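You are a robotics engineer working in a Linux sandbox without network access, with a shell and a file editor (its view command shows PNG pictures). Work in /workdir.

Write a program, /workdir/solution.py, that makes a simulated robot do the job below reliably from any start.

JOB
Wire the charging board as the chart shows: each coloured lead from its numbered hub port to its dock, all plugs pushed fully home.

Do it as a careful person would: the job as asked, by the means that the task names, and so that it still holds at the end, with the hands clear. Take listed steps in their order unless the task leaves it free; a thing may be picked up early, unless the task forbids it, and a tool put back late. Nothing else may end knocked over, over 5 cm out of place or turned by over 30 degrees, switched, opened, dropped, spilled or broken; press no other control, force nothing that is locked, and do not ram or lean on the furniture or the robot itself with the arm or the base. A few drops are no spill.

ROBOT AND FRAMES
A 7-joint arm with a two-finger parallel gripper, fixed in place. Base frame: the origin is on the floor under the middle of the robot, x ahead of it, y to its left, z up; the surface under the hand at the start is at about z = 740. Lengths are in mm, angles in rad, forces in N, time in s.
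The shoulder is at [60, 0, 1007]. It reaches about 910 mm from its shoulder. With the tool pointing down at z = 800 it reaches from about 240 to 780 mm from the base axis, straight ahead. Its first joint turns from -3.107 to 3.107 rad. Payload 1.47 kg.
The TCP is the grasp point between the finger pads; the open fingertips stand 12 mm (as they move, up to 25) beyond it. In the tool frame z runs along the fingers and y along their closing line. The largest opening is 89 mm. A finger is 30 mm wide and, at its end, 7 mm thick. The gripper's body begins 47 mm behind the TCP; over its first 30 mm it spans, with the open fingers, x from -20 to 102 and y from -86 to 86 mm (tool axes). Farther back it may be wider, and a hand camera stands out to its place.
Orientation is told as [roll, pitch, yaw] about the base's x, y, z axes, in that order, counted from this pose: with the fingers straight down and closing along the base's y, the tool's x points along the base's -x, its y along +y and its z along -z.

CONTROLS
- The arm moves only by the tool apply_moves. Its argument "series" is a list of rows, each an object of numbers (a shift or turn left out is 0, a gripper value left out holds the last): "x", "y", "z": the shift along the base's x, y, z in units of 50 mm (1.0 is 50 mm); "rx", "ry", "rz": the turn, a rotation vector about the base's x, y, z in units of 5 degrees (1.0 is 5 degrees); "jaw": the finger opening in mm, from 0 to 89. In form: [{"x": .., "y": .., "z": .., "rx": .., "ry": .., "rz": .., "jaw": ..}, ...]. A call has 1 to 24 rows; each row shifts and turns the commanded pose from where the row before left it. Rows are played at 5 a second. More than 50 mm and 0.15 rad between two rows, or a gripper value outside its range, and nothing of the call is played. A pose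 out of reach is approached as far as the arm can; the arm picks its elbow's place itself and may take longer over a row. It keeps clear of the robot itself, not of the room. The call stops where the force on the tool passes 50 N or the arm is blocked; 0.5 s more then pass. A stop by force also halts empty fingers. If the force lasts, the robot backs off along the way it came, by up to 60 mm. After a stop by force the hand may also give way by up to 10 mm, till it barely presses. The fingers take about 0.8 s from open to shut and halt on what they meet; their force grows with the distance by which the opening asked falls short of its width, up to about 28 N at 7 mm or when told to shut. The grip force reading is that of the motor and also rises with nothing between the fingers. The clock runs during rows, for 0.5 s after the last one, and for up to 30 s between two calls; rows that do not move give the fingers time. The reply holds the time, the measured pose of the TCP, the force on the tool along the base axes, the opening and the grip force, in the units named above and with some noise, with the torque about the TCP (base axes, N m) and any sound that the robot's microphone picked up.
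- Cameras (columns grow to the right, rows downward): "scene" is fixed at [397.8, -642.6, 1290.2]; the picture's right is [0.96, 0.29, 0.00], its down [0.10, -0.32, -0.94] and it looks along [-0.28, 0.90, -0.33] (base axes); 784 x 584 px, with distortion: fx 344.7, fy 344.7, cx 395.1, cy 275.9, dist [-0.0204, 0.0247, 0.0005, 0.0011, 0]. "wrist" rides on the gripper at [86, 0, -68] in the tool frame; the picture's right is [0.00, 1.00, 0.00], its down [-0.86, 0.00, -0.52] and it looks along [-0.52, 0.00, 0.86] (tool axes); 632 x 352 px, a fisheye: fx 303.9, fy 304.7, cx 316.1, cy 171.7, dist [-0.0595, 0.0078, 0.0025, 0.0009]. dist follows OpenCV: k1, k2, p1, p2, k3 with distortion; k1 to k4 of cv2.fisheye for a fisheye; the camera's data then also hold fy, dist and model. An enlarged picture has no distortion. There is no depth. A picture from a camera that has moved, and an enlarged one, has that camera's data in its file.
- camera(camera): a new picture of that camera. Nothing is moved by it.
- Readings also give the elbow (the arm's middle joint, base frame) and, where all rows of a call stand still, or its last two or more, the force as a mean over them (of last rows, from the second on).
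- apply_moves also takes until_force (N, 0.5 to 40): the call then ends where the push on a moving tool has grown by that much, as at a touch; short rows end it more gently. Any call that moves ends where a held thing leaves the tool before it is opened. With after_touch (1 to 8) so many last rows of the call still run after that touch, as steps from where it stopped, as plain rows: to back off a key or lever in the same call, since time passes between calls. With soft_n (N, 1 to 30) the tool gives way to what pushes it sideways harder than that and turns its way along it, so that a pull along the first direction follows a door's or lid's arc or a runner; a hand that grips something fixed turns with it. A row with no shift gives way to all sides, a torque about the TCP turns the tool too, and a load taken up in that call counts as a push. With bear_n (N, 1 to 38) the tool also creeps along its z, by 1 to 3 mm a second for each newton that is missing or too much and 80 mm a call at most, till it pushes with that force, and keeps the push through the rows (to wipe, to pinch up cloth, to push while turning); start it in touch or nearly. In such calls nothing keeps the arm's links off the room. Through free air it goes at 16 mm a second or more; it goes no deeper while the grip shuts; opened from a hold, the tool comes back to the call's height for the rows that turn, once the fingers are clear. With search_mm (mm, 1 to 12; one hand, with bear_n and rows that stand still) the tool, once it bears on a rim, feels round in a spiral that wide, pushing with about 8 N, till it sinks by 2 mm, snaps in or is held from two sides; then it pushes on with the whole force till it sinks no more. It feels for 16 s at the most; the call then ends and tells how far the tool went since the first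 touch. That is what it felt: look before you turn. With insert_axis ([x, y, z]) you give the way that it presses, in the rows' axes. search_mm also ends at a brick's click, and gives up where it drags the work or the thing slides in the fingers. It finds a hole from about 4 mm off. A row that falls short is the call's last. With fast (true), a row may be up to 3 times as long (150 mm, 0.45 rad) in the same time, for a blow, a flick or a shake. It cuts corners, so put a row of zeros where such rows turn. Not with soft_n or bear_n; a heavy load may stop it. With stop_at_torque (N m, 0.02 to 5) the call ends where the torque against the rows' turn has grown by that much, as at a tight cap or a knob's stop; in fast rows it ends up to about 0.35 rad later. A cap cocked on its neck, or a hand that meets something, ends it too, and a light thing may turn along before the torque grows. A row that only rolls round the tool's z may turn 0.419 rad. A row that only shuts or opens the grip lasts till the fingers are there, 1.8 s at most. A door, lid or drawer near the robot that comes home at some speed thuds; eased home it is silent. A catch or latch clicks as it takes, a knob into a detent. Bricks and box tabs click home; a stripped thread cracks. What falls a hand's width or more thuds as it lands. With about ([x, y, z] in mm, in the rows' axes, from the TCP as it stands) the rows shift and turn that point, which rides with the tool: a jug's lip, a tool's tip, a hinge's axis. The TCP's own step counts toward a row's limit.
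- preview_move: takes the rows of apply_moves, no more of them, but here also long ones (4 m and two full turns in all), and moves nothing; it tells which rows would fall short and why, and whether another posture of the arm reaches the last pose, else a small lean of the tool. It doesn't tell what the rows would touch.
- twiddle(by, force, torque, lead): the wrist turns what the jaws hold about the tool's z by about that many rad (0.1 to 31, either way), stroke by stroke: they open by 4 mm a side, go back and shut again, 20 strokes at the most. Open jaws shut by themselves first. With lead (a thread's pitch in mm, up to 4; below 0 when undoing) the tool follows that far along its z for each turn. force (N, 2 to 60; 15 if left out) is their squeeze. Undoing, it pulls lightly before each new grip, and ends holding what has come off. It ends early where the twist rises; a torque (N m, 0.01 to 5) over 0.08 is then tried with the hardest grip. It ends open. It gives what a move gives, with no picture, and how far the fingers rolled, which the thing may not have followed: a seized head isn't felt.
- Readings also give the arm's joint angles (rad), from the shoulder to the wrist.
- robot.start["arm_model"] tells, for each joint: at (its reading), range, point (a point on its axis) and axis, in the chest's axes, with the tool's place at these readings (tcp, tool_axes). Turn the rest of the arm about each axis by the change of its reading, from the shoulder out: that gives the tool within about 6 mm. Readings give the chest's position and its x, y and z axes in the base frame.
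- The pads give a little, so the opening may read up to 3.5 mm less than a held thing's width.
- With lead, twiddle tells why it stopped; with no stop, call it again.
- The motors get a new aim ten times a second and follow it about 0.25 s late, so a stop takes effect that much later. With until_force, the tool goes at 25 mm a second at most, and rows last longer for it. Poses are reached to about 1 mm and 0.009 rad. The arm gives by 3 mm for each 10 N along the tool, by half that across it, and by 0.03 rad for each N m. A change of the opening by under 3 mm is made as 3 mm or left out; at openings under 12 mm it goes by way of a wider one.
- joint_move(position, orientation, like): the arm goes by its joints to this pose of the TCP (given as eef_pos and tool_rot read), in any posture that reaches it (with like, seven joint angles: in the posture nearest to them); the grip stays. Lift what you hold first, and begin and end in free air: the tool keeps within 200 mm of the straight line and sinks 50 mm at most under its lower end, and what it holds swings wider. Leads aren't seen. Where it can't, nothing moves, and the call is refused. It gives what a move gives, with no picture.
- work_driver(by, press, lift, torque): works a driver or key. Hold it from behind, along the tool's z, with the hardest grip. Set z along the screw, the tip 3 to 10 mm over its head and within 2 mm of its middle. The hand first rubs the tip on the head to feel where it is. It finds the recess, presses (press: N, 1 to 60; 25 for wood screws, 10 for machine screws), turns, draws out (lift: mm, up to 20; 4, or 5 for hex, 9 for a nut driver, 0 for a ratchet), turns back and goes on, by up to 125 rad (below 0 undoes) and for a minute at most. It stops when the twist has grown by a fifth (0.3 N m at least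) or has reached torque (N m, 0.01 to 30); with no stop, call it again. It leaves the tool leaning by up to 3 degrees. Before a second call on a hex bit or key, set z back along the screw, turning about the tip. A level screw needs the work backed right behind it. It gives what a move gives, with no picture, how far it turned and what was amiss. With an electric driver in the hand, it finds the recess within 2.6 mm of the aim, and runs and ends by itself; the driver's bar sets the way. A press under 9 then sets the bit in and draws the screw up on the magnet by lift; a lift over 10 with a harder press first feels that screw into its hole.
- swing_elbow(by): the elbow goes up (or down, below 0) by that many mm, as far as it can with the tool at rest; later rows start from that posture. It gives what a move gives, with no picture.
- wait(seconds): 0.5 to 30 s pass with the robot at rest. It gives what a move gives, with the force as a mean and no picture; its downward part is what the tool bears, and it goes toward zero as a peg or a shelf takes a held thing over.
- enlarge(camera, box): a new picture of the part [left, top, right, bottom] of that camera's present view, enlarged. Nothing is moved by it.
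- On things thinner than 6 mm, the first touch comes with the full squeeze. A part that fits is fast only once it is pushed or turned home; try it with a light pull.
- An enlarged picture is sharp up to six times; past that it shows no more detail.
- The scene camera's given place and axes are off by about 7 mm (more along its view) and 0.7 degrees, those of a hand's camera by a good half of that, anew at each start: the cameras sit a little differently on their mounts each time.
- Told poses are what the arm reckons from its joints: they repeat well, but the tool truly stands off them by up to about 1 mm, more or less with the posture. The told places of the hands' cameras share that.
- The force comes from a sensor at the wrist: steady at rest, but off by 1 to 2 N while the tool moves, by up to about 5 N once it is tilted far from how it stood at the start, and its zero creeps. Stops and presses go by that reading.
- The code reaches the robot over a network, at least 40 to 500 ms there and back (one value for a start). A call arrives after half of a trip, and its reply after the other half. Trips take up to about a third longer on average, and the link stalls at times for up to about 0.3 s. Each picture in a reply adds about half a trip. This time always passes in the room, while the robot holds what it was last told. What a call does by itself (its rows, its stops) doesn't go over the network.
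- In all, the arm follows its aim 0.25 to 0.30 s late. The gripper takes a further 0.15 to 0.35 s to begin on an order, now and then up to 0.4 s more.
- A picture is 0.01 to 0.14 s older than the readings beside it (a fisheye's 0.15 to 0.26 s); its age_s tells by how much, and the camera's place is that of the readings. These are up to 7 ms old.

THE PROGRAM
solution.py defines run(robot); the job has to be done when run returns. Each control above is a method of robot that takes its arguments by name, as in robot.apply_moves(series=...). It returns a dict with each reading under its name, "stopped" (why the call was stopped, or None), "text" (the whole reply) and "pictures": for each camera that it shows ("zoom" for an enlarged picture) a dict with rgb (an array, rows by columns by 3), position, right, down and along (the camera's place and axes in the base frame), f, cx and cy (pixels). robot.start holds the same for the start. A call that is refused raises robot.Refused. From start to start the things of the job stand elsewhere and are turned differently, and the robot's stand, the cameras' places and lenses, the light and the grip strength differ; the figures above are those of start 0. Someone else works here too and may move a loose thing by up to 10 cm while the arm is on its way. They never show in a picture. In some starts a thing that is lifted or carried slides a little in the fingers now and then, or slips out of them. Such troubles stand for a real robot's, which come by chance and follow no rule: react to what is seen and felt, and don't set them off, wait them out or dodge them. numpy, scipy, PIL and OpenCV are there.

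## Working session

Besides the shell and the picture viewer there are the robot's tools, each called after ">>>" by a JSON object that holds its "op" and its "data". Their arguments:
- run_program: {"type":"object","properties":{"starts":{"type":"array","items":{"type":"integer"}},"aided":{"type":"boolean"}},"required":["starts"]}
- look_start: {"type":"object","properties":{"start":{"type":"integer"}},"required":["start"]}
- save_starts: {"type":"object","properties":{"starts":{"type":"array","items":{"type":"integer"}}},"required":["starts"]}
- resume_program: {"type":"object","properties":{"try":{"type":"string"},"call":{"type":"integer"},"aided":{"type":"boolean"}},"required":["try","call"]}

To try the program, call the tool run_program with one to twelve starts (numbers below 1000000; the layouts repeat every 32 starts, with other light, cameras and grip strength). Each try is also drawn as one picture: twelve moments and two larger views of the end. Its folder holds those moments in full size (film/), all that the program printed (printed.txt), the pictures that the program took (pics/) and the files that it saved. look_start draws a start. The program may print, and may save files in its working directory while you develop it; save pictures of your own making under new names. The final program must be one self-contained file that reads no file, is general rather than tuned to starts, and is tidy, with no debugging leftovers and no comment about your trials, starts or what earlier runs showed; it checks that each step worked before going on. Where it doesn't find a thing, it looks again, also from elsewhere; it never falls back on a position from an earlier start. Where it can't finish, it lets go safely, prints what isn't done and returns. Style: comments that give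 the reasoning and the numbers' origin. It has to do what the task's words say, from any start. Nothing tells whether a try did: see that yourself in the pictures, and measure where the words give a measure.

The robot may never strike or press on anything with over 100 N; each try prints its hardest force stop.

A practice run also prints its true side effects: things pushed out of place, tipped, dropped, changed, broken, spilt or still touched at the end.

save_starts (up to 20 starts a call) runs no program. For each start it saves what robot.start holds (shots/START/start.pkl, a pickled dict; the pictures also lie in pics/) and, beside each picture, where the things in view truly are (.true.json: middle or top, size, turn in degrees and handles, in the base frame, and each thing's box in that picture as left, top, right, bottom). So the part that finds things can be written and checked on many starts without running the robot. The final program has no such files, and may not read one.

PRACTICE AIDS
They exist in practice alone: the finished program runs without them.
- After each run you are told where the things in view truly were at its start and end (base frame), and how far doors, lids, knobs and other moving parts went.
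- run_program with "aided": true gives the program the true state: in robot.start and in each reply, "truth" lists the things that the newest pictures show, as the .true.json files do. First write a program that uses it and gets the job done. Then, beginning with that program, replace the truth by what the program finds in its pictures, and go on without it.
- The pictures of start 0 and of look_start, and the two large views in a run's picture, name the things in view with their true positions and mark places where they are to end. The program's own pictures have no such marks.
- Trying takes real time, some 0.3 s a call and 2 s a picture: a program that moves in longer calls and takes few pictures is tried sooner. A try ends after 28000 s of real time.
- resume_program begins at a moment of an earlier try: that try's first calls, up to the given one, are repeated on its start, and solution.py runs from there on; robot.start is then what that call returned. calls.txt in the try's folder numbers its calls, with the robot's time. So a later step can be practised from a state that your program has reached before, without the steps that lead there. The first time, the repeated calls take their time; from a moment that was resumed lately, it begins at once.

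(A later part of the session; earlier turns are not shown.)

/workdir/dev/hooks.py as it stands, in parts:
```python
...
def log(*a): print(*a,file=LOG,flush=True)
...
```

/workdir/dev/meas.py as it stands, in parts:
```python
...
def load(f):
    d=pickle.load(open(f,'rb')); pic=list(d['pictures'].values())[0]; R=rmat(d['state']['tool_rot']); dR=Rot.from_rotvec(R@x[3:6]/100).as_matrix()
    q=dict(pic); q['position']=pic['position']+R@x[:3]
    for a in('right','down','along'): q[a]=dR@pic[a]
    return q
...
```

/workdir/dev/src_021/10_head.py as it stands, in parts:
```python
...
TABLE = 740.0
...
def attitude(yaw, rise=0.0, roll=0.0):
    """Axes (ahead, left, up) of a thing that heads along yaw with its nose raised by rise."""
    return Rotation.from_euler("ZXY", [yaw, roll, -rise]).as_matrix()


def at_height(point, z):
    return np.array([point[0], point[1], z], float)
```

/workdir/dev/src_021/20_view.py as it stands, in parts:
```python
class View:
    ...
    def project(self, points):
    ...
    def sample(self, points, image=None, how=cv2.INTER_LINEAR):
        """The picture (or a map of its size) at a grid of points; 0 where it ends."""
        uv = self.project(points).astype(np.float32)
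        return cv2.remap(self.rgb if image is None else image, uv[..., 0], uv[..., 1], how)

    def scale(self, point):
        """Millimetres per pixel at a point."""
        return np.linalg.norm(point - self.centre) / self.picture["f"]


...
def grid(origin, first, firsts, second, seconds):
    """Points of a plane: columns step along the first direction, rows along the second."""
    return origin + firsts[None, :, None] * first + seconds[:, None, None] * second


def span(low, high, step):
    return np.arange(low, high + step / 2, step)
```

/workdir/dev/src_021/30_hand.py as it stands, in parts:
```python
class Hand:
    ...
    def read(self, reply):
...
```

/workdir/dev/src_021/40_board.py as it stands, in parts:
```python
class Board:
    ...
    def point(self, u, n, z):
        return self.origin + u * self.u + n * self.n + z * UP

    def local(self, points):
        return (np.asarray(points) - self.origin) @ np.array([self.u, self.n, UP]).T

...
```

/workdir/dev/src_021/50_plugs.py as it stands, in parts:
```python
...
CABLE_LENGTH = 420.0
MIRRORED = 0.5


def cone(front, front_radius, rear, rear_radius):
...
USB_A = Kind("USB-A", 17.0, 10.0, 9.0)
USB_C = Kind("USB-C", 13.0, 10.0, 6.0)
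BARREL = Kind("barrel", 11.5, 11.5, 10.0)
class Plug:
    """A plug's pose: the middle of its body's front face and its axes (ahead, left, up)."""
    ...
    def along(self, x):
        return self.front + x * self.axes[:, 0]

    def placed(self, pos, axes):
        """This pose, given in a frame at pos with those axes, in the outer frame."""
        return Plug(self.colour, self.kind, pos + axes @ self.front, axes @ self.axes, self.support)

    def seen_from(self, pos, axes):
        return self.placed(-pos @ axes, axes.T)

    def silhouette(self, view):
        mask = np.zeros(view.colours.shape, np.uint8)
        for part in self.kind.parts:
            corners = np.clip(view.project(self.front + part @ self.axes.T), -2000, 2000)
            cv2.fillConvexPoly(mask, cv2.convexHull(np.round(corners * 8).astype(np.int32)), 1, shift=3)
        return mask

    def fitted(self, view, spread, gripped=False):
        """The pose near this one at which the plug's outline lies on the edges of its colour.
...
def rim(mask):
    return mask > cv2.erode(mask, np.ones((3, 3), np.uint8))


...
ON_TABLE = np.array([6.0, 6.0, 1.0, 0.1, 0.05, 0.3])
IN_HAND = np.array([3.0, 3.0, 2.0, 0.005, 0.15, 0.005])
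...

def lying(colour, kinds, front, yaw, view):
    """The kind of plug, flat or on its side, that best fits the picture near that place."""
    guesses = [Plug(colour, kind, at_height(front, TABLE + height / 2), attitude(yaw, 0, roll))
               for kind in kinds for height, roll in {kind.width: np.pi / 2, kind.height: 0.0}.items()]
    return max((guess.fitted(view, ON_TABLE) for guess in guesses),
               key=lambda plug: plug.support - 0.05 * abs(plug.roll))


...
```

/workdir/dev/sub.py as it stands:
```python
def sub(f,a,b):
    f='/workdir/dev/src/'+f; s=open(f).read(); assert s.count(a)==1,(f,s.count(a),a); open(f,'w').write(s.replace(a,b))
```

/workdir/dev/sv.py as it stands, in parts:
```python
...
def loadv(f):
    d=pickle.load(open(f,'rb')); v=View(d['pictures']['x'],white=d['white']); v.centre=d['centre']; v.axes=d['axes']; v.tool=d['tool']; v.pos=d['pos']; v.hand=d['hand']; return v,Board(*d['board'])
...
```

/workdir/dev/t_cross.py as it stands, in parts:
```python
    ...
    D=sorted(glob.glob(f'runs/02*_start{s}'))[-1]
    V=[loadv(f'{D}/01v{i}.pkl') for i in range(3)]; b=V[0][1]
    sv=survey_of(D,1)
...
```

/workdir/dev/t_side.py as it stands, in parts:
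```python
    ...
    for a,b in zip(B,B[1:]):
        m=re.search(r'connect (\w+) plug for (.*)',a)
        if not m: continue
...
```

```bash
cd /workdir; cat dev/t_sl2.py; cat dev/show.py | head -50; ls runs/021_start2 | head -100; cat runs/021_start14/log.txt
```

```text
import sys
exec(open('dev/sv.py').read().split("if __name__")[0])
ims=[]
for f,c,k in [('14/09s0','green',BARREL),('14/09s1','green',BARREL),('11/14s0','blue',USB_C),('11/14s1','blue',USB_C),('11/14s2','blue',USB_C),('31/13s0','blue',USB_C)]:
    v,b=loadv('runs/021_start'+f+'.pkl')
    held=Plug(c,k,np.array([21.2,0,-26.6]),attitude(0,-.14))
    p=held.placed(v.pos,v.hand)
    for it in range(3):
        p=in_fingers(p,v); h=p.seen_from(v.pos,v.hand); print(f,it,h.front,h.along(-17),round(np.degrees(h.rise),1),round(p.support,2))
        if it==0: p0=p
    own=v.colours==COLOURS[c]; ch=np.median(v.chroma[own&(p0.silhouette(v)>0)])
    im=(v.rgb[:,:,::-1]*1.5).clip(0,255).astype(np.uint8); im[rim(own.astype(np.uint8))]=(0,0,255); im[rim((own&(v.chroma>.5*ch)).astype(np.uint8))]=(255,255,255); im[rim(p0.silhouette(v))]=(0,255,255)
    x,y=v.project(p0.middle).astype(int); r=int(22/v.scale(p0.middle)); im=cv2.copyMakeBorder(im,r,r,r,r,0)[y:y+2*r,x:x+2*r]
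    ims.append(cv2.resize(im,(500,500)))
cv2.imwrite('dev/v.jpg',np.vstack([np.hstack(ims[i:i+3]) for i in range(0,len(ims),3)]))
import sys,glob,pickle,cv2,numpy as np,os
d=sys.argv[1] if os.path.isdir(sys.argv[1]) else sorted(glob.glob('runs/*_start*'))[-1]
names=[a for a in sys.argv[1:] if not os.path.isdir(a)]
S=int(os.environ.get('S',500)); C=int(os.environ.get('C',3)); ims=[]
for nm in names:
  for f in sorted(glob.glob(f'{d}/{nm}.pkl')):
    p=list(pickle.load(open(f,'rb'))['pictures'].values())[0]; im=p['rgb'][:,:,::-1]
    if p['down'][2]>0: im=im[::-1,::-1]
    k=S/max(im.shape[:2]); im=cv2.resize(im,None,fx=k,fy=k,interpolation=cv2.INTER_AREA); t=np.zeros((S,S,3),np.uint8); t[:im.shape[0],:im.shape[1]]=im[:S,:S]
    cv2.putText(t,os.path.basename(f)[:-4],(5,20),0,.6,(0,255,255),2); ims.append(t)
while len(ims)%C: ims.append(ims[0]*0)
cv2.imwrite('dev/v.jpg',np.vstack([np.hstack(ims[i:i+C]) for i in range(0,len(ims),C)]))
01home.pk
01v0.pkl
01v1.pkl
01v2.pkl
02home.pk
02v0.pkl
02v1.pkl
02v2.pkl
03home.pk
03v0.pkl
03v1.pkl
03v2.pkl
04h0.pkl
04home.pk
04s0.pkl
04v0.pkl
04v1.pkl
04v2.pkl
05h0.pkl
05home.pk
05s0.pkl
05v0.pkl
05v1.pkl
05v2.pkl
06h0.pkl
06home.pk
06s0.pkl
06v0.pkl
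06v1.pkl
06v2.pkl
07h0.pkl
07home.pk
07s0.pkl
07v0.pkl
07v1.pkl
07v2.pkl
08h0.pkl
08home.pk
08s0.pkl
08v0.pkl
08v1.pkl
08v2.pkl
09h0.pkl
09home.pk
09v0.pkl
09v1.pkl
09v2.pkl
10home.pk
10v0.pkl
10v1.pkl
10v2.pkl
11h0.pkl
11home.pk
11s0.pkl
11v0.pkl
11v1.pkl
11v2.pkl
12home.pk
12v0.pkl
12v1.pkl
12v2.pkl
13home.pk
13v0.pkl
13v1.pkl
13v2.pkl
14home.pk
14v0.pkl
14v1.pkl
14v2.pkl
15home.pk
15v0.pkl
15v1.pkl
15v2.pkl
16home.pk
16v0.pkl
16v1.pkl
16v2.pkl
17home.pk
17v0.pkl
17v1.pkl
17v2.pkl
18home.pk
18v0.pkl
18v1.pkl
18v2.pkl
19home.pk
19v0.pkl
19v1.pkl
19v2.pkl
20home.pk
20v0.pkl
20v1.pkl
20v2.pkl
21home.pk
21v0.pkl
21v1.pkl
21v2.pkl
22home.pk
22v0.pkl
22v1.pkl
mount [ 3.8  2.2 -5.7] [-0.3  0.5  0.2] [462.5 459.7   0. ] 40.09178857303576
@ 37.9
--- 1 t=51 edge -278.0 next: orange; seated 
    bA:-14,-236,77(0.94) bB:0,-177,77(0.94) oA:-19,-128,-79(0.99) oB:-31,-69,-79(0.96) gA:-151,-158,-94(0.88) gB:-147,-98,-94(0.93) rA:55,-130,72(0.95) rB:73,-73,72(0.97)
connect orange plug for port 2
  hover USB-A 0.96 [ -17.1 -128.2  744.5] [ 0.9 -1.2  0.3] [0. 0.]
  touch -0.8 [ 0.2 -0.3 -0.9]
  grip 16.7 27.4
  landing [-300. -200.  740.] room 46 chord 322
  sight 1.00 [ 29.7   0.3 -26.9] [0.2 0.3 0.5] 0.5 [-0.2 -0.  -0.1] 16.7 [ 0.8  0.5  0.1  2.  -0.1  0.6 -2.8]
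  face [0.1 1.2 8. ] -3.2
  push [-0.  -1.2 -0. ] -1.2/-0 -0.1/1 0.6/2 1.7/4 2.2/7 3.5/9 3.8/11 4.8/14 8.3/10* 8.7/13* 8.7/21* end [-0.3  8.8  0.5] [1.2 0.5 1.3]
@ 171.8
--- 2 t=188 edge -278.0 next: orange; seated 0.96/+1.0/-1 
    bA:-13,-236,77(0.80) bB:6,-178,73(0.85S) oB:-276,-212,90(0.94) gA:-151,-158,-94(0.89) gB:-147,-99,-94(0.95) rA:56,-130,72(0.96) rB:74,-72,72(0.98)
connect orange plug for the toothbrush
  hover barrel 0.95 [-276.4 -212.4  745.1] [-0.4  0.4 -0.6] [ 0.3 -0.6]
  touch -0.6 [-0.3 -0.2 -0.6]
  grip 11.7 28.4
  sight 1.00 [ 31.8  -0.3 -26.8] [ 0.7 -0.3 -0.1] -1.2 [ 0.1 -0.  -0.2] 11.7 [ 1.3  0.8  0.   1.3 -0.1  0.9 -2.4]
  face [0.4 1.6 8.5] -2.9
  push [-0.3 -1.2 -0.7] -1.2/-0 -0.6/0 0.6/1 1.1/3 1.1/6 1.2/10 3.9/10 4.4/12 4.7/14 5.3/17 7.6/15 9.4/16* end [0.2 9.5 0.6] [-1.5 -2.  -0.3]
@ 263.1
--- 3 t=279 edge -278.0 next: red; seated 0.95/+0.6/-1 0.96/+0.8/0 
    bA:-13,-237,77(0.99S) bB:1,-177,77(0.97) gA:-151,-158,-93(0.90) gB:-150,-97,-96(0.81) rA:56,-130,72(0.96) rB:74,-73,72(0.97)
connect red plug for port 4
  hover USB-A 0.97 [  53.9 -129.6  744.2] [-1.2  2.   0.2] [-0.3  0.2]
  touch -0.7 [ 0.4 -0.1 -0.8]
  grip 17.2 28.0
  landing [ 280. -170.  740.] room 94 chord 256
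  sight 1.00 [ 29.9  -0.1 -26.6] [ 0.2 -0.1  0.9] 0.9 [-0.1  0.  -0.2] 16.7 [ 0.6  0.4  0.1  2.  -0.1  0.6 -3. ]
  face [0.2 1.3 7. ] -3.7
  push [ 0.1 -1.3  0.9] -1.3/-0 0.1/-0 1.0/2 1.6/3 2.3/6 3.2/8 4.0/10 5.7/10 8.2/10* 8.8/13* 8.9/19* end [-0.2  8.9  0.8] [-0.7 -0.7 -0.4]
@ 397.4
--- 4 t=412 edge -278.0 next: red; seated 0.96/+0.3/-1 0.95/+0.9/1 0.84/+0.2/-1 
    bA:-14,-236,77(0.96) bB:0,-178,76(0.96) gA:-151,-158,-93(0.87) gB:-151,-97,-96(0.81) rB:254,-205,-102(0.99)
connect red plug for the lash curler
  SWING [ 0.5 -0.3 -0.1] [ 0.5  0.2  1.1  1.7 -0.4  1.2  1. ] [ 0.4 -0.2  0.   2.1 -0.1  1.2 -1.6] 6.7 None
  hover USB-C 0.96 [ 256.3 -205.5  746. ] [ 1.4 -2.   0.7] [  0.4 -26.6]
  touch -0.4 [-0.1  0.  -0.4]
  grip 13.2 28.1
  sight 1.00 [ 26.3  -0.1 -26.6] [-1.5 -0.1 -0.7] -1.2 [ 0.1  0.  -0.2] 13.2 [0.6 0.5 0.  2.  0.  0.6 3. ]
  face [ 0.6 -0.1  7.3] -3.2
  push [ 0.4 -1.3  0. ] -1.3/-0 -0.6/0 0.2/2 0.9/6 0.6/10 2.0/10 2.6/13 5.6/10* 6.6/14* 6.6/17* end [-0.4  6.5  0.1] [ 0.1 -1.3 -1.2]
@ 484.3
--- 5 t=500 edge -281.0 next: orange; seated 0.95/-2.1/-1 0.94/+1.0/1 0.84/-2.2/0 0.83/+0.2/0 
    bA:-13,-239,76(0.92) bB:2,-180,76(0.94) oA:? gA:-152,-158,-93(0.88) gB:-150,-100,-96(0.81) rA:?
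press again orange plug for port 2 [-19.   -2.1 779.9]
  push [-0.3  7.  -0.1] 7.0/-2 7.0/2 7.0/6 7.0/10 7.1/14 7.1/18 7.1/21 7.2/25 7.3/27 7.5/30 8.4/32 9.3/33 10.7/35 14.9/32 end [-0.2 14.5 -0.4] [ 0.1  3.4 -0.2]
@ 536.1
--- 6 t=552 edge -278.0 next: red; seated 0.95/+0.2/-1 0.93/+0.4/1 0.84/+0.8/0 0.84/+0.7/1 
    bA:-13,-236,77(0.95) bB:1,-177,76(0.95) gA:-151,-158,-93(0.87) gB:-150,-97,-97(0.84) rA:?
press again red plug for port 4 [ 61.    0.8 779.7]
  push [-0.3  9.8 -0.4] 9.8/-0 9.8/3 9.8/7 9.8/10 9.8/16 10.1/20 10.1/24 10.0/27 10.1/31 10.2/32 11.5/34 12.6/34 end [-0.4 12.2 -1.6] [2.5 0.8 0.2]
@ 585.0
--- 7 t=600 edge -278.0 next: green; seated 0.94/+0.1/0 0.94/+0.7/1 0.81/+0.3/-1 0.83/+0.8/1 
    bA:-14,-236,77(0.94) bB:1,-177,76(0.95) gA:-152,-97,-98(0.93S) gB:-160,-94,72(0.62)
pull [-225.3 -154.3  740. ] -89 14 [-370. -210.  740.]
  touch -1.0 [ 0.8 -0.1 -1. ]
  grip 3.3 27.6
@ 632.1
--- 8 t=644 edge -278.0 next: green; seated 0.95/+0.4/-0 0.96/+0.9/1 0.82/+0.5/-1 0.82/+0.8/0 
    bA:-12,-236,77(0.92) bB:2,-177,75(0.97) gA:-285,-229,-116(0.90) gB:-150,-96,-100(0.77)
connect green plug for port 3
  hover USB-A 0.96 [-283.2 -230.2  744. ] [ 0.3 -2.  -0. ] [-0.9  0.3]
  touch -0.9 [-0.3  0.2 -0.9]
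  grip 16.7 28.4
  landing [ 280. -130.  740.] room 75 chord 275
  sight 1.00 [ 31.    0.2 -27.2] [0.8 0.2 0.6] 1.9 [-0.2  0.   0. ] 16.7 [ 0.8  0.4 -0.   2.  -0.   0.5 -3. ]
  face [0.4 1.7 7.4] -3.3
  push [ 0.  -2.2  0.1] -2.2/-0 -1.0/0 0.4/1 0.8/3 1.8/6 2.3/8 2.6/12 3.7/12 4.5/16 6.8/14 8.7/14* 8.7/18* end [-0.5  9.   0.2] [-0.2  2.7 -0.1]
@ 777.5
--- 9 t=792 edge -278.0 next: green; seated 0.95/+0.1/-0 0.95/+0.6/0 0.95/+0.6/0 0.83/-0.0/-0 0.77/+0.7/1 
    bA:-14,-236,77(0.94) bB:0,-177,76(0.96) gB:232,-142,-101(0.94)
connect green plug for the flosser
  hover barrel 0.71 [ 233.7 -142.5  745.1] [ 0.8 -1.9 -0.4] [-2.8 -0.2]
  touch -0.5 [-0.2  0.6 -0.5]
  grip 11.7 28.2
  sight 0.97 [ 32.8  -0.3 -30.8] [ 1.6 -0.3 -2.7] -6.8 [-0.5  0.  -0.2] 11.7 [ 0.5  0.5 -0.1  1.9  0.2  0.6  2.6]
  sight 1.00 [ 29.2  -0.6 -38.6] [-3.6 -0.2 -7.8] -16.0 [-0.5  0.  -0.1] 11.7 [ 0.4  0.5 -0.1  2.   0.4  0.4  2.5]
TROUBLE the green plug for the flosser has slid in the fingers
@ 848.3
--- 10 t=861 edge -278.0 next: green; seated 0.92/-0.3/-1 0.95/+0.8/-0 0.91/+0.3/-0 0.82/+0.1/-1 0.83/+0.6/0 
    bA:-13,-236,78(0.92) bB:1,-178,76(0.93) gB:307,-99,-8(0.96)
connect green plug for the flosser
  hover barrel 0.94 [307.2 -97.4 745.7] [1.3 0.8 0.4] [3.  1.5]
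  touch -0.7 [ 0.1  0.2 -0.8]
  grip 11.7 28.3
  sight 0.93 [ 30.7  -0.1 -22.7] [-0.2 -0.1  2.3] 3.4 [-0.4  0.  -0.1] 11.7 [ 0.5  0.6 -0.1  1.8  0.2  0.7  2.7]
  face [1.1 1.5 7.2] -2.8
  push [ 0.2 -1.5  0.3] -1.5/-0 -0.2/-0 0.7/0 1.2/3 1.4/6 1.6/11 4.1/10 4.2/12 4.7/15 5.6/18 9.1/14* 9.6/18* end [-0.1  9.5  0.8] [ 1.8 -1.7 -1.9]
@ 926.1
--- 11 t=942 edge -278.0 next: blue; seated 0.95/+0.3/-0 0.96/+1.2/0 0.95/+0.7/0 0.92/+0.3/-1 0.85/+0.4/0 0.80/+0.7/0 
    bA:-14,-236,77(0.96) bB:0,-177,76(0.98)
connect blue plug for port 1
  hover USB-A 0.96 [ -14.6 -235.3  744.3] [0.3 1.  0.2] [-0.2 -0.1]
  touch -0.5 [ 0.1  0.5 -0.6]
  grip 17.2 28.2
  landing [-300. -150.  740.] room 74 chord 264
  sight 1.00 [ 30.2  -0.1 -27. ] [ 0.3 -0.1  0.4] 1.1 [-0.1 -0.   0. ] 16.7 [ 0.9  0.5  0.1  1.9 -0.1  0.6 -2.8]
  face [0.2 1.4 6.9] -3.0
  push [ 0.6 -1.5 -0. ] -1.5/-0 -0.6/3 0.4/2 2.2/6 3.3/9 3.6/10 4.5/14 8.2/9* 8.9/13* 8.9/17* end [-0.1  8.6  0.1] [-0.7  0.2  0.6]
@ 1062.5
--- 12 t=1078 edge -278.0 next: blue; seated 0.92/+1.2/0 0.95/+0.5/-0 0.96/+0.5/1 0.95/+1.1/0 0.94/+0.3/-0 0.85/+0.9/0 0.77/+1.1/1 
    bB:-296,-231,149(0.95)
connect blue plug for the face brush
  hover USB-C 0.96 [-297.2 -232.5  744.2] [-1.3 -0.1 -0.2] [-1.2  0.7]
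  touch -0.9 [ 0.6 -0.2 -1. ]
  grip 12.8 27.9
  sight 1.00 [ 27.1  -0.1 -26.5] [ 0.6 -0.1  0.8] 0.6 [-0.1 -0.  -0.1] 13.2 [ 1.1  0.6  0.   1.7 -0.1  0.7 -2.6]
  face [-0.3  0.4  7.4] -3.0
  push [ 0.1 -1.4 -0.2] -1.4/-0 -0.7/2 0.3/5 0.9/8 1.2/10 2.2/12 2.9/16 2.9/20 5.7/15* end [-0.2  6.3 -0.3] [-2.  -1.  -1.6]
@ 1150.3
--- 13 t=1166 edge -278.0 next: None; seated 0.95/+0.8/-0 0.89/+0.3/-1 0.96/+0.4/-1 0.96/+0.8/0 0.96/+0.8/1 0.92/+0.6/-1 0.85/+0.7/1 0.83/+0.8/0 
    
```

```bash
cd /workdir; cat > dev/t_cross2.py <<'E'
import sys; sys.argv=sys.argv[:1]
exec(open('dev/sv.py').read().split("if __name__")[0])
ims=[]
for s,sd in [(2,-1),(6,-1),(11,1),(21,1),(25,-1)]:
    D=sorted(glob.glob(f'runs/021_start{s}'))[-1]
    V=[loadv(f'{D}/01v{i}.pkl') for i in range(3)]; b=V[0][1]
    step=.6; U=span(-230,230,step)+sd*170; N=span(-300,10,step)[::-1]
    im=V[1+sd][0].sample(grid(b.point(0,0,744),b.u,U,b.n,N))[:,:,::-1].copy()
    cv2.putText(im,str(s),(5,20),0,.7,(0,255,255),2); ims.append(im)
while len(ims)%2: ims.append(ims[0]*0)
cv2.imwrite('dev/v.jpg',np.vstack([np.hstack(ims[i:i+2]) for i in range(0,len(ims),2)]))
E
python3 dev/t_cross2.py
```

```text
(no output)
```

View /workdir/dev/v.jpg

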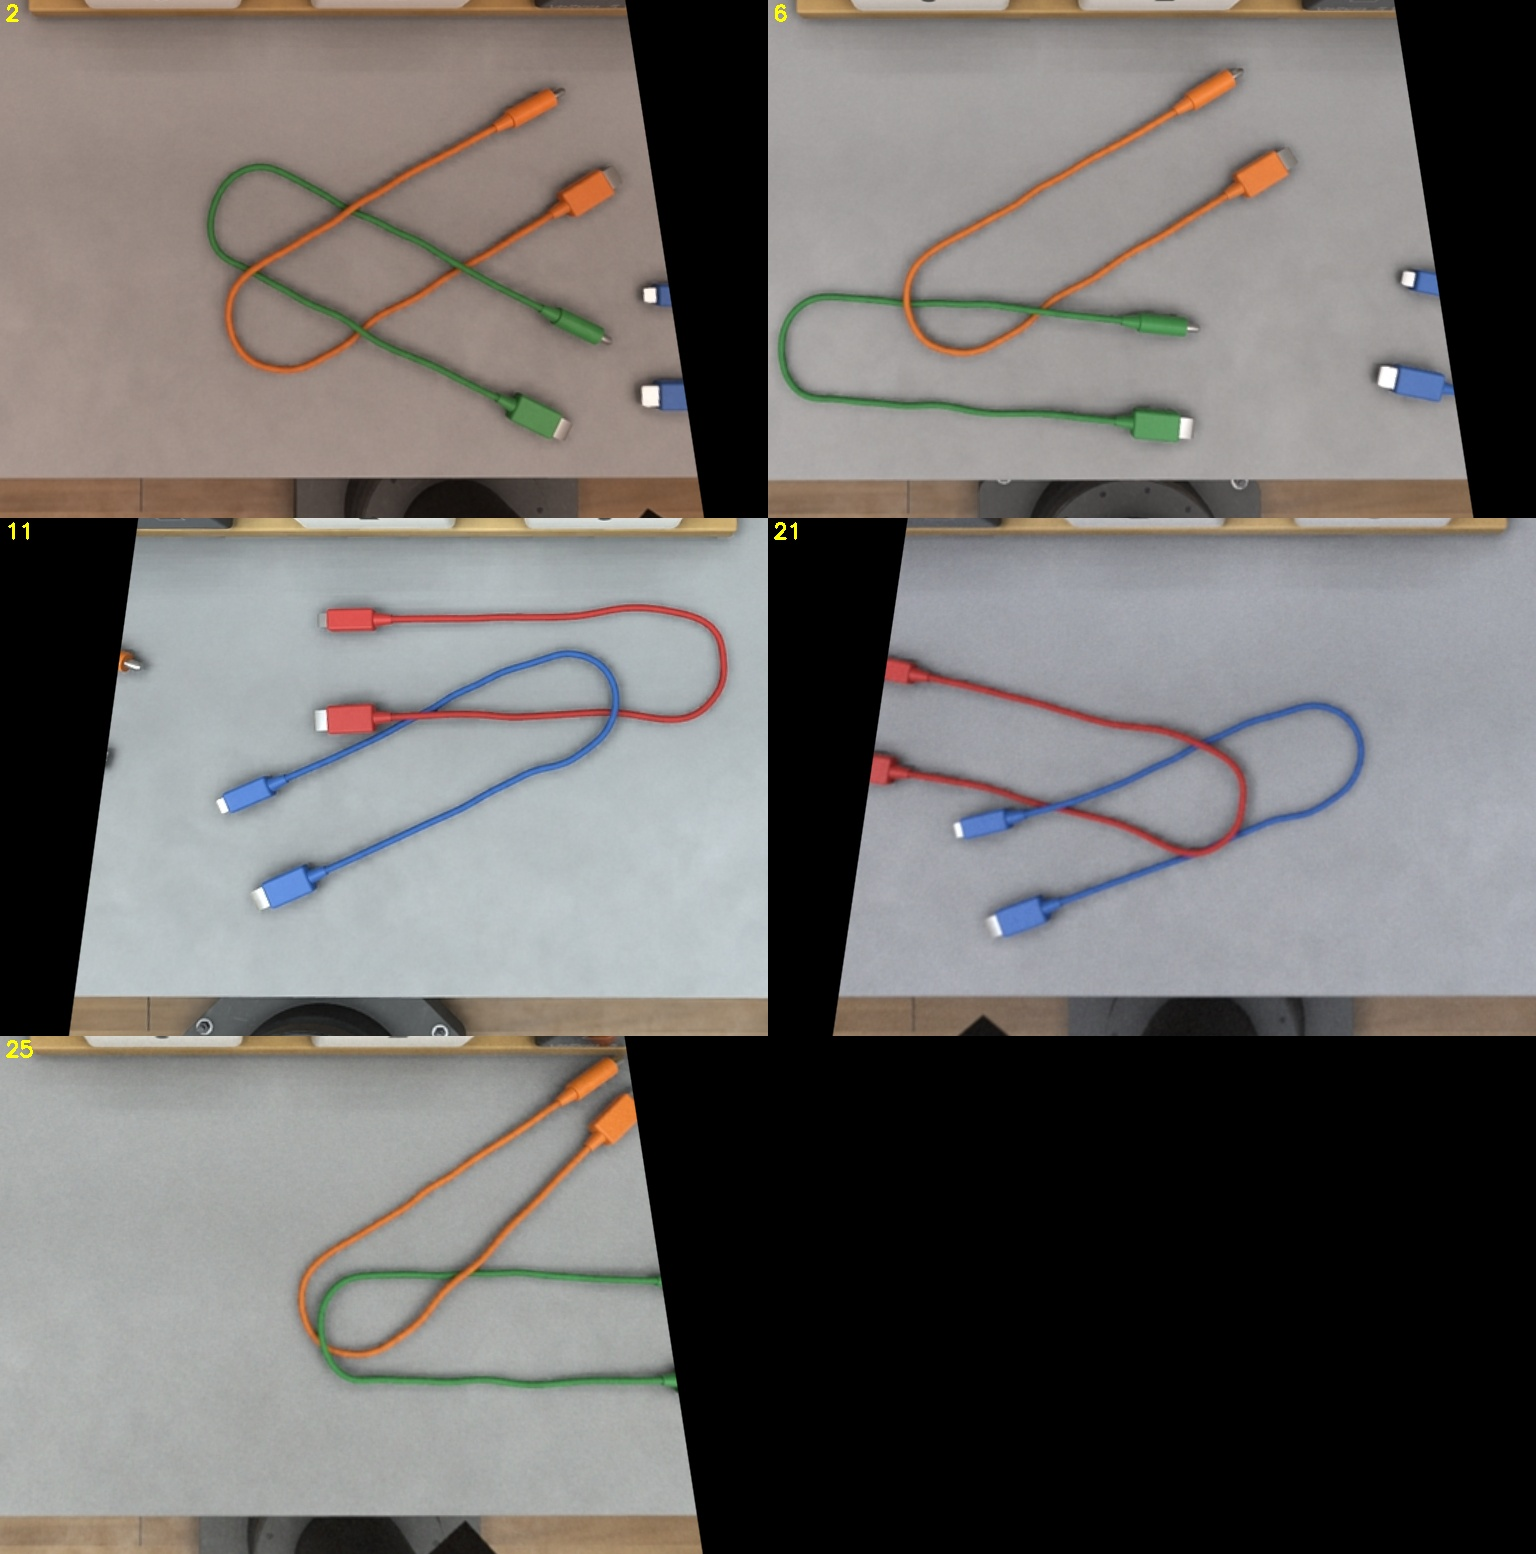

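```bash
cd /workdir; cat > dev/t_settle.py <<'E'
import sys
exec(open('dev/sv.py').read().split("if __name__")[0])
for D in sorted(glob.glob('runs/021_*')):
    out=[]
    for f in sorted(glob.glob(D+'/[0-9]*.pkl')):
        d=pickle.load(open(f,'rb')); p=d['pictures']['x']
        out.append((os.path.basename(f),(np.array(p['position'])-d['pos'])@d['tool'],np.array(p['along'])@d['tool']*1000,p.get('age_s')))
    m=np.median([o[1] for o in out],0); a=np.median([o[2] for o in out],0)
    for o in out:
        if np.abs(o[1]-m).max()>.45 or np.abs(o[2]-a).max()>2.5 or ('14' in D and o[0].startswith('05v')): print(D,o[0],o[1]-m,o[2]-a,o[3])
E
python3 dev/t_settle.py | head -40; grep -n " 49[0-9]\.[0-9] s\| 500\.[0-9] s" runs/021_start14/calls.txt | cut -c1-200
```

```text
runs/021_start11 01v1.pkl [ -0.9 269.3   1.9] [-0.1 -1.2 -0. ] 0.165
runs/021_start11 01v2.pkl [ -0.5 540.5   0.5] [-0.4  0.1 -0.2] 0.179
runs/021_start11 02v0.pkl [   2.7 -539.5    1.6] [-0.   0.3 -0. ] 0.172
runs/021_start11 02v1.pkl [   0.1 -269.3    1.2] [-0.3  0.3 -0.1] 0.182
runs/021_start11 03v1.pkl [  0.9 270.2   0.1] [-0.3  0.4 -0.1] 0.178
runs/021_start11 03v2.pkl [  0.5 540.1   0.3] [0.2 0.2 0.1] 0.185
runs/021_start11 04v0.pkl [   0.3 -539.2   -0.2] [-0.5 -0.4 -0.2] 0.172
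runs/021_start11 04v1.pkl [   0.4 -268.5   -0.4] [0.8 0.  0.5] 0.165
runs/021_start11 05v0.pkl [-0.2  0.6  0.2] [-0.6 -0.3 -0.4] 0.187
runs/021_start11 05v1.pkl [ -0.5 270.3   1.9] [ 0.3 -0.4  0.2] 0.17
runs/021_start11 05v2.pkl [  3.8 539.3  -1.1] [0.5 0.7 0.3] 0.181
runs/021_start11 06v0.pkl [  -0.6 -540.1    2. ] [0.1 0.4 0. ] 0.165
runs/021_start11 06v1.pkl [  -1.5 -270.8    1.2] [-0.3  0.7 -0.1] 0.188
runs/021_start11 07v0.pkl [0.2 0.5 0.3] [-1.3 -0.1 -0.7] 0.19
runs/021_start11 07v1.pkl [ -1.8 270.4   0.7] [-0.2 -1.2 -0.1] 0.17
runs/021_start11 07v2.pkl [ -0.4 540.3   1.9] [-0.1  0.6  0. ] 0.174
runs/021_start11 08v0.pkl [0.2 0.8 0.1] [-0.3 -0.7 -0.2] 0.184
runs/021_start11 08v1.pkl [  1.3 270.2  -0.3] [-0.4  1.  -0.2] 0.195
runs/021_start11 08v2.pkl [  1.8 540.8   1.1] [-0.5  1.  -0.3] 0.175
runs/021_start11 09v0.pkl [  -0.6 -540.    -0.9] [ 0.4 -0.6  0.3] 0.195
runs/021_start11 09v1.pkl [   0.3 -270.3   -0.5] [-1.   0.9 -0.5] 0.165
runs/021_start11 10v1.pkl [  0.2 270.3   1.2] [ 0.1 -1.2  0.1] 0.178
runs/021_start11 10v2.pkl [ -0.9 539.3   2.8] [-0.   1.2 -0. ] 0.178
runs/021_start11 11v0.pkl [   0.4 -539.6   -1.9] [-0.1 -0.8 -0. ] 0.196
runs/021_start11 11v1.pkl [   0.4 -268.8   -0.9] [ 0.9 -0.5  0.6] 0.169
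runs/021_start11 12v1.pkl [ -0.2 270.2  -0.3] [0.6 0.3 0.3] 0.173
runs/021_start11 12v2.pkl [  1.1 540.4   1.2] [ 0.4 -0.   0.3] 0.167
runs/021_start11 13v0.pkl [ 0.1  0.5 -0. ] [ 0.7 -1.4  0.5] 0.195
runs/021_start11 13v1.pkl [ -0.2 269.9  -0.2] [0.2 0.9 0.2] 0.179
runs/021_start11 13v2.pkl [  0.5 540.4   1.6] [ 0.7 -0.2  0.4] 0.196
runs/021_start11 14s1.pkl [ 0.2 -0.1  0.1] [-1.7 -2.6 -0.9] 0.191
runs/021_start11 14v0.pkl [  -1.9 -540.6   -1.1] [ 0.   0.5 -0. ] 0.189
runs/021_start11 14v1.pkl [  -0.3 -269.2    0.7] [-0.3  1.  -0.1] 0.172
runs/021_start11 15v0.pkl [  -0.5 -540.7    0.8] [-0.1  1.2 -0. ] 0.193
runs/021_start11 15v1.pkl [  -0.2 -270.5    0.7] [-0.2  0.9 -0.1] 0.182
runs/021_start11 16v0.pkl [  -0.3 -538.8   -1.2] [ 0.1 -0.2  0.1] 0.182
runs/021_start11 16v1.pkl [   0.2 -269.4   -0.6] [ 0.5 -0.3  0.3] 0.191
runs/021_start11 17v0.pkl [   0.6 -539.4   -1. ] [-0.8  0.  -0.4] 0.184
runs/021_start11 17v1.pkl [  -1.1 -269.4   -0.4] [0.5 1.  0.4] 0.187
runs/021_start11 18v0.pkl [  -0.1 -539.     1.7] [-0.5  0.3 -0.2] 0.169
228:228 493.2 s joint_move
229:229 494.9 s apply_moves
230:230 495.2 s enlarge
231:231 497.8 s apply_moves
232:232 497.9 s enlarge
233:233 500.4 s apply_moves
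234:234 500.4 s enlargeTraceback (most recent call last):
  File "/workdir/dev/t_settle.py", line 10, in <module>
    if np.abs(o[1]-m).max()>.45 or np.abs(o[2]-a).max()>2.5 or ('14' in D and o[0].startswith('05v')): print(D,o[0],o[1]-m,o[2]-a,o[3])
                                                                                                       ~~~~~^^^^^^^^^^^^^^^^^^^^^^^^^^^
BrokenPipeError: [Errno 32] Broken pipe
```

```bash
cd /workdir; cat > dev/t_settle.py <<'E'
import sys
exec(open('dev/sv.py').read().split("if __name__")[0])
D='runs/021_start14'
for k in (3,4,5,6,7):
    for i in range(3):
        v,b=loadv(f'{D}/{k:02d}v{i}.pkl'); print(k,i,b.local(v.centre),v.axes[2]*1000,v.picture['age_s'],round(v.picture['f'],1))
E
python3 dev/t_settle.py; grep -h "^---" runs/021_*/log.txt | sed 's/.*seated//' | tr ' ' '\n' | grep / | cut -d/ -f2 | sort -g | uniq -c | awk '{printf "%s:%s ",$2,$1}'; sed -n 222,234p runs/021_start14/calls.txt;  sed -n 160,175p runs/021_start14/calls.txt
```

```text
3 0 [-268.6 -117.  1177.6] [-171.9 -147.2 -974.1] 0.172 504.4
3 1 [   1.4 -117.1 1177.7] [-170.4 -144.5 -974.7] 0.175 504.9
3 2 [ 272.1 -117.1 1177.1] [-170.8 -144.6 -974.7] 0.181 504.3
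4 0 [-267.9 -117.  1177.1] [-168.8 -146.9 -974.7] 0.197 503.7
4 1 [   1.  -118.4 1179.3] [-167.8 -142.9 -975.4] 0.191 506.6
4 2 [ 270.8 -116.6 1177. ] [-171.8 -148.1 -973.9] 0.195 503.7
5 0 [-268.5 -117.  1177.8] [-172.4 -143.3 -974.6] 0.205 504.8
5 1 [   0.8 -116.4 1177.3] [-173.  -150.7 -973.3] 0.179 504.4
5 2 [ 271.8 -118.3 1177.3] [-165.1 -142.  -976. ] 0.182 504.3
6 0 [-268.4 -116.3 1176.8] [-176.3 -151.5 -972.6] 0.187 503.5
6 1 [   1.3 -117.1 1178.3] [-169.7 -144.9 -974.8] 0.194 505.7
6 2 [ 271.6 -116.5 1177.2] [-170.9 -145.  -974.6] 0.177 504.1
7 0 [-267.7 -116.5 1177. ] [-174.3 -145.  -974. ] 0.199 504.1
7 1 [   1.4 -117.7 1177.4] [-174.7 -145.4 -973.8] 0.173 504.1
7 2 [ 271.8 -116.4 1177.8] [-168.4 -146.  -974.9] 0.2 504.6
-2.5:1 -2.2:1 -2.1:1 -1.9:1 -1.4:3 -1.3:4 -1.2:4 -1.1:2 -1.0:2 -0.9:6 -0.8:4 -0.7:21 -0.6:19 -0.5:26 -0.4:34 -0.3:48 -0.2:52 -0.1:64 +0.0:35 -0.0:45 +0.1:51 +0.2:38 +0.3:42 +0.4:36 +0.5:43 +0.6:24 +0.7:24 +0.8:27 +0.9:27 +1.0:32 +1.1:34 +1.2:31 +1.3:37 +1.4:40 +1.5:31 +1.6:25 +1.7:14 +1.8:10 +1.9:3 +2.0:2 +2.2:1 222 481.3 s apply_moves
223 482.5 s apply_moves
224 484.3 s apply_moves
225 485.4 s apply_moves
226 486.8 s apply_moves
227 488.6 s apply_moves
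228 493.2 s joint_move
229 494.9 s apply_moves
230 495.2 s enlarge
231 497.8 s apply_moves
232 497.9 s enlarge
233 500.4 s apply_moves
234 500.4 s enlarge
160 379.9 s apply_moves
161 380.9 s apply_moves
162 382.2 s apply_moves
163 383.2 s apply_moves
164 384.2 s apply_moves
165 385.2 s apply_moves
166 386.1 s apply_moves
167 387.1 s apply_moves
168 388.1 s apply_moves
169 389.0 s apply_moves
170 390.0 s apply_moves
171 391.0 s apply_moves
172 391.9 s apply_moves
173 393.1 s apply_moves
174 394.3 s apply_moves
175 395.5 s apply_moves
```

```bash
cd /workdir; cat > /tmp/e1.py <<'E'
import sys; sys.path.insert(0,'dev')
from sub import sub
s=open('dev/src/50_plugs.py').read()
i=s.index('def lying(')
s=s[:i]+'''def merit(plug):
    """A fit's support, less a toll for poses in which a plug seldom comes to rest."""
    sine, cosine = abs(np.sin(plug.roll)), abs(np.cos(plug.roll))
    sunk = TABLE + max(plug.kind.width * sine, plug.kind.height) / 2 - plug.middle[2]
    return plug.support - 0.06 * sine - 0.15 * sine * cosine - 0.03 * max(sunk - 1, 0)


def lying(colour, kind, front, yaw, view):
    """The pose, flat or on its side, in which such a plug best fits the picture near that place."""
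    guesses = [Plug(colour, kind, at_height(front, TABLE + height / 2), attitude(yaw, 0, roll))
               for height, roll in {kind.width: np.pi / 2, kind.height: 0.0}.items()]
    return max((guess.fitted(view, ON_TABLE) for guess in guesses), key=merit)


def in_fingers(plug, view):
    """The pose of a plug that was gripped in this pose, and may since have slid or pitched between the pads."""
    fits = []
    for slide, pitch in product((0, 5, -5, 10, -10), (0, -0.22, 0.22)):
        axes = plug.axes @ attitude(0, pitch)
        guess = Plug(plug.colour, plug.kind, plug.along(slide - PIVOT) + PIVOT * axes[:, 0], axes)
        fits.append(guess.fitted(view, IN_HAND, gripped=True))
        if fits[-1].support > 0.98 and abs(fits[-1].rise - guess.rise) < 0.06:
            break
    return max(fits[::-1], key=lambda fit: fit.support)
'''
open('dev/src/50_plugs.py','w').write(s)
sub('50_plugs.py','MIRRORED = 0.5\n','MIRRORED = 0.5\nPIVOT = 17.0\n')
E
python3 /tmp/e1.py; cat > dev/t_sl3.py <<'E'
import sys,time
exec(open('dev/sv.py').read().split("if __name__")[0])
K={'port':USB_A,'the face':USB_C,'the lash':USB_C,'the tooth':BARREL,'the flos':BARREL}
ims=[]
for D in sorted(glob.glob('runs/021_*')):
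  for blk in open(D+'/log.txt').read().split('--- ')[1:]:
    k=int(blk.split()[0]); m=re.search(r'connect (\w+) plug for (.*)',blk)
    if not m: continue
    kind=[v for q,v in K.items() if m.group(2).startswith(q)][0]
    lines=re.findall(r'  sight (.*)',blk)
    if len(lines)==1 and abs(float(lines[0].split(']')[2].split()[0]))<2.5 and 'TROUBLE' not in blk: continue
    for f,l in zip(sorted(glob.glob(f'{D}/{k:02d}s*.pkl')),lines):
        v,b=loadv(f); held=Plug(m.group(1),kind,np.array([21.2,0,-26.6+(kind is BARREL)*.7]),attitude(0,-.14))
        t=time.time(); p=in_fingers(held.placed(v.pos,v.hand),v); h=p.seen_from(v.pos,v.hand)
        print(f[9:],kind.name,h.along(-17),h.tip,round(np.degrees(h.rise),1),round(np.degrees(p.rise),1),round(p.support,2),f'{time.time()-t:.1f}s |',l[:52])
        im=(v.rgb[:,:,::-1]*1.3).clip(0,255).astype(np.uint8); im[rim(p.silhouette(v))]=(0,255,255); cv2.circle(im,tuple(v.project(p.tip).astype(int)),4,(255,0,255),-1)
        x,y=v.project(p.middle).astype(int); r=int(24/v.scale(p.middle)); im=cv2.copyMakeBorder(im,r,r,r,r,0)[y:y+2*r,x:x+2*r][:,r//2:r+r//2]
        im=cv2.resize(im,(190,380),interpolation=cv2.INTER_AREA); cv2.putText(im,f[14:-4],(3,15),0,.5,(0,255,255),1); ims.append(im)
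while len(ims)%8: ims.append(ims[0]*0)
cv2.imwrite('dev/v.jpg',np.vstack([np.hstack(ims[i:i+8]) for i in range(0,len(ims),8)]))
E
python3 dev/t_sl3.py
```

```text
start11/14s0.pkl USB-C [ 11.5  -0.5 -26. ] [ 33.3  -0.5 -33.5] -19.0 -9.4 1.0 0.8s | 1.00 [ 28.3  -0.4 -29.9] [ 1.4 -0.4 -2.6] -12.1 [-0.
start11/14s1.pkl USB-C [  7.4  -0.9 -21.9] [ 29.   -0.9 -29.8] -20.0 -2.9 0.99 0.1s | 0.98 [ 29.   -0.9 -29.7] [ 0.7 -0.5  0.3] -2.8 None 
start11/14s2.pkl USB-C [  7.3  -0.5 -22.3] [ 28.7  -0.5 -30.7] -21.4 -4.3 1.0 0.1s | 1.00 [ 31.4  -0.1 -36.9] [ 2.4  0.8 -7.2] -8.6 None 
start14/09s0.pkl barrel [  8.9  -0.3 -24.5] [ 34.8  -0.4 -32. ] -16.0 -5.1 1.0 0.9s | 0.97 [ 32.8  -0.3 -30.8] [ 1.6 -0.3 -2.7] -6.8 [-0.5
start14/09s1.pkl barrel [  4.5   0.9 -23.6] [ 27.1   0.9 -38.4] -33.2 -15.8 1.0 0.8s | 1.00 [ 29.2  -0.6 -38.6] [-3.6 -0.2 -7.8] -16.0 [-0.
start14/10s0.pkl barrel [  5.5  -0.1 -23.1] [ 32.5  -0.1 -23.9] -1.6 3.5 1.0 0.9s | 0.93 [ 30.7  -0.1 -22.7] [-0.2 -0.1  2.3] 3.4 [-0.4 
start17/05s0.pkl USB-A [  5.1   0.7 -23.7] [ 31.    0.7 -25.8] -4.7 3.8 1.0 0.0s | 1.00 [ 30.9   0.7 -25.7] [-0.3  0.7  1.6] 3.7 [ 0.  
start17/06s0.pkl barrel [  4.    0.7 -22.7] [ 30.7   0.7 -26.9] -8.8 -1.6 1.0 0.8s | 0.94 [ 28.8   0.7 -25.4] [-2.3  0.7  0.9] -1.7 [ 0. 
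start17/06s1.pkl barrel [  2.3   0.7 -20.7] [ 29.    0.7 -25. ] -9.0 -0.0 0.95 0.8s | 1.00 [ 28.9   0.6 -25.4] [ 0.1 -0.1 -0. ] -1.7 [ 0. 
start17/07s0.pkl USB-A [  3.7   0.6 -22.9] [ 29.5   0.6 -25.4] -5.6 2.2 1.0 0.2s | 1.00 [ 30.5   0.6 -26. ] [1.  0.6 1.3] 3.3 [ 0.1 -0.
start17/09s0.pkl USB-A [  3.3   0.7 -23.2] [ 29.2   0.7 -25.5] -5.0 3.2 1.0 0.3s | 1.00 [ 30.3   0.6 -26.1] [0.9 0.6 1.6] 4.4 [-0. -0. 
start17/09s1.pkl USB-A [  3.5   0.7 -22.8] [ 29.4   0.7 -24.9] -4.7 -0.9 1.0 0.3s | 1.00 [ 30.9   0.7 -25.8] [0.6 0.  0.3] 0.9 [-0.1 -0.
start19/08s0.pkl barrel [  6.2  -0.1 -24.7] [ 33.1  -0.1 -27.1] -5.2 3.6 0.99 0.2s | 0.96 [ 32.   -0.1 -26.5] [ 0.2 -0.1  1.2] 2.6 [-0.5 
start2/04s0.pkl USB-A [  4.9  -0.7 -22.5] [ 29.6  -0.7 -30.5] -17.9 -2.8 1.0 0.1s | 1.00 [ 29.5  -0.7 -30.4] [ 0.2 -0.7  0.3] -2.8 [ 0.4
start2/11s0.pkl USB-C [ 11.2  -0.5 -26.2] [ 32.9  -0.5 -34. ] -19.9 -9.7 1.0 0.8s | 1.00 [ 27.7  -0.6 -30.4] [ 0.8 -0.6 -2.6] -12.5 [ 0.
start2/41s0.pkl USB-C [  8.   -0.6 -29.4] [ 31.   -0.6 -29.4] 0.1 8.4 0.79 0.7s | 0.78 [ 27.   -0.8 -26.8] [ 0.1 -0.8  1.1] 4.5 [ 0.5 
start24/05s0.pkl USB-C [  5.   -0.  -23.9] [ 27.9   0.  -26.4] -6.2 1.0 1.0 0.0s | 1.00 [ 28.    0.  -26.5] [0.8 0.  0.9] 1.2 [-0.2  0.
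start24/05s1.pkl USB-C [  5.    0.3 -23.9] [ 27.8   0.3 -26.3] -6.1 -0.3 1.0 0.0s | 1.00 [ 27.9   0.4 -26.4] [-0.1  0.3  0.1] -0.2 [-0.2
start31/03s0.pkl USB-A [  4.   -0.2 -24.4] [ 29.9  -0.2 -26.8] -5.3 3.4 1.0 0.0s | 1.00 [ 29.8  -0.2 -26.8] [-0.  -0.2  1.4] 3.4 [-0.1 
start31/07s0.pkl USB-A [  4.   -0.2 -23.4] [ 29.8  -0.2 -26. ] -5.9 2.4 1.0 0.2s | 1.00 [ 31.5  -0.3 -27.1] [ 1.  -0.3  1.9] 4.2 [0.1 0
start31/10s0.pkl USB-A [  4.   -0.3 -24.7] [ 29.9  -0.3 -27.4] -6.0 2.5 1.0 0.0s | 1.00 [ 30.2  -0.3 -27.6] [ 0.4 -0.3  1.1] 2.9 [ 0.1 
start31/13s0.pkl USB-C [  2.1   0.2 -24.2] [ 25.    0.2 -22.1] 5.2 14.6 1.0 0.4s | 0.91 [ 26.8   0.  -23.3] [-0.3  0.   5.3] 16.8 None 
start6/02s0.pkl USB-A [  4.   -0.4 -24.6] [ 29.9  -0.4 -26.9] -5.0 3.7 1.0 0.0s | 1.00 [ 30.2  -0.4 -27.1] [-0.1 -0.4  1.7] 4.0 [ 0.1 
start6/07s0.pkl USB-A [  2.3  -0.4 -24. ] [ 28.2  -0.4 -26.4] -5.4 2.2 1.0 0.3s | 1.00 [ 29.5  -0.3 -27.2] [-1.  -0.3  0.9] 3.7 [-0.1 
start6/13s0.pkl barrel [  7.2  -0.3 -24.3] [ 34.1  -0.3 -26. ] -3.5 5.2 1.0 0.4s | 1.00 [ 32.   -0.3 -24.6] [ 1.  -0.3  3.1] 4.2 [0.1 0
```

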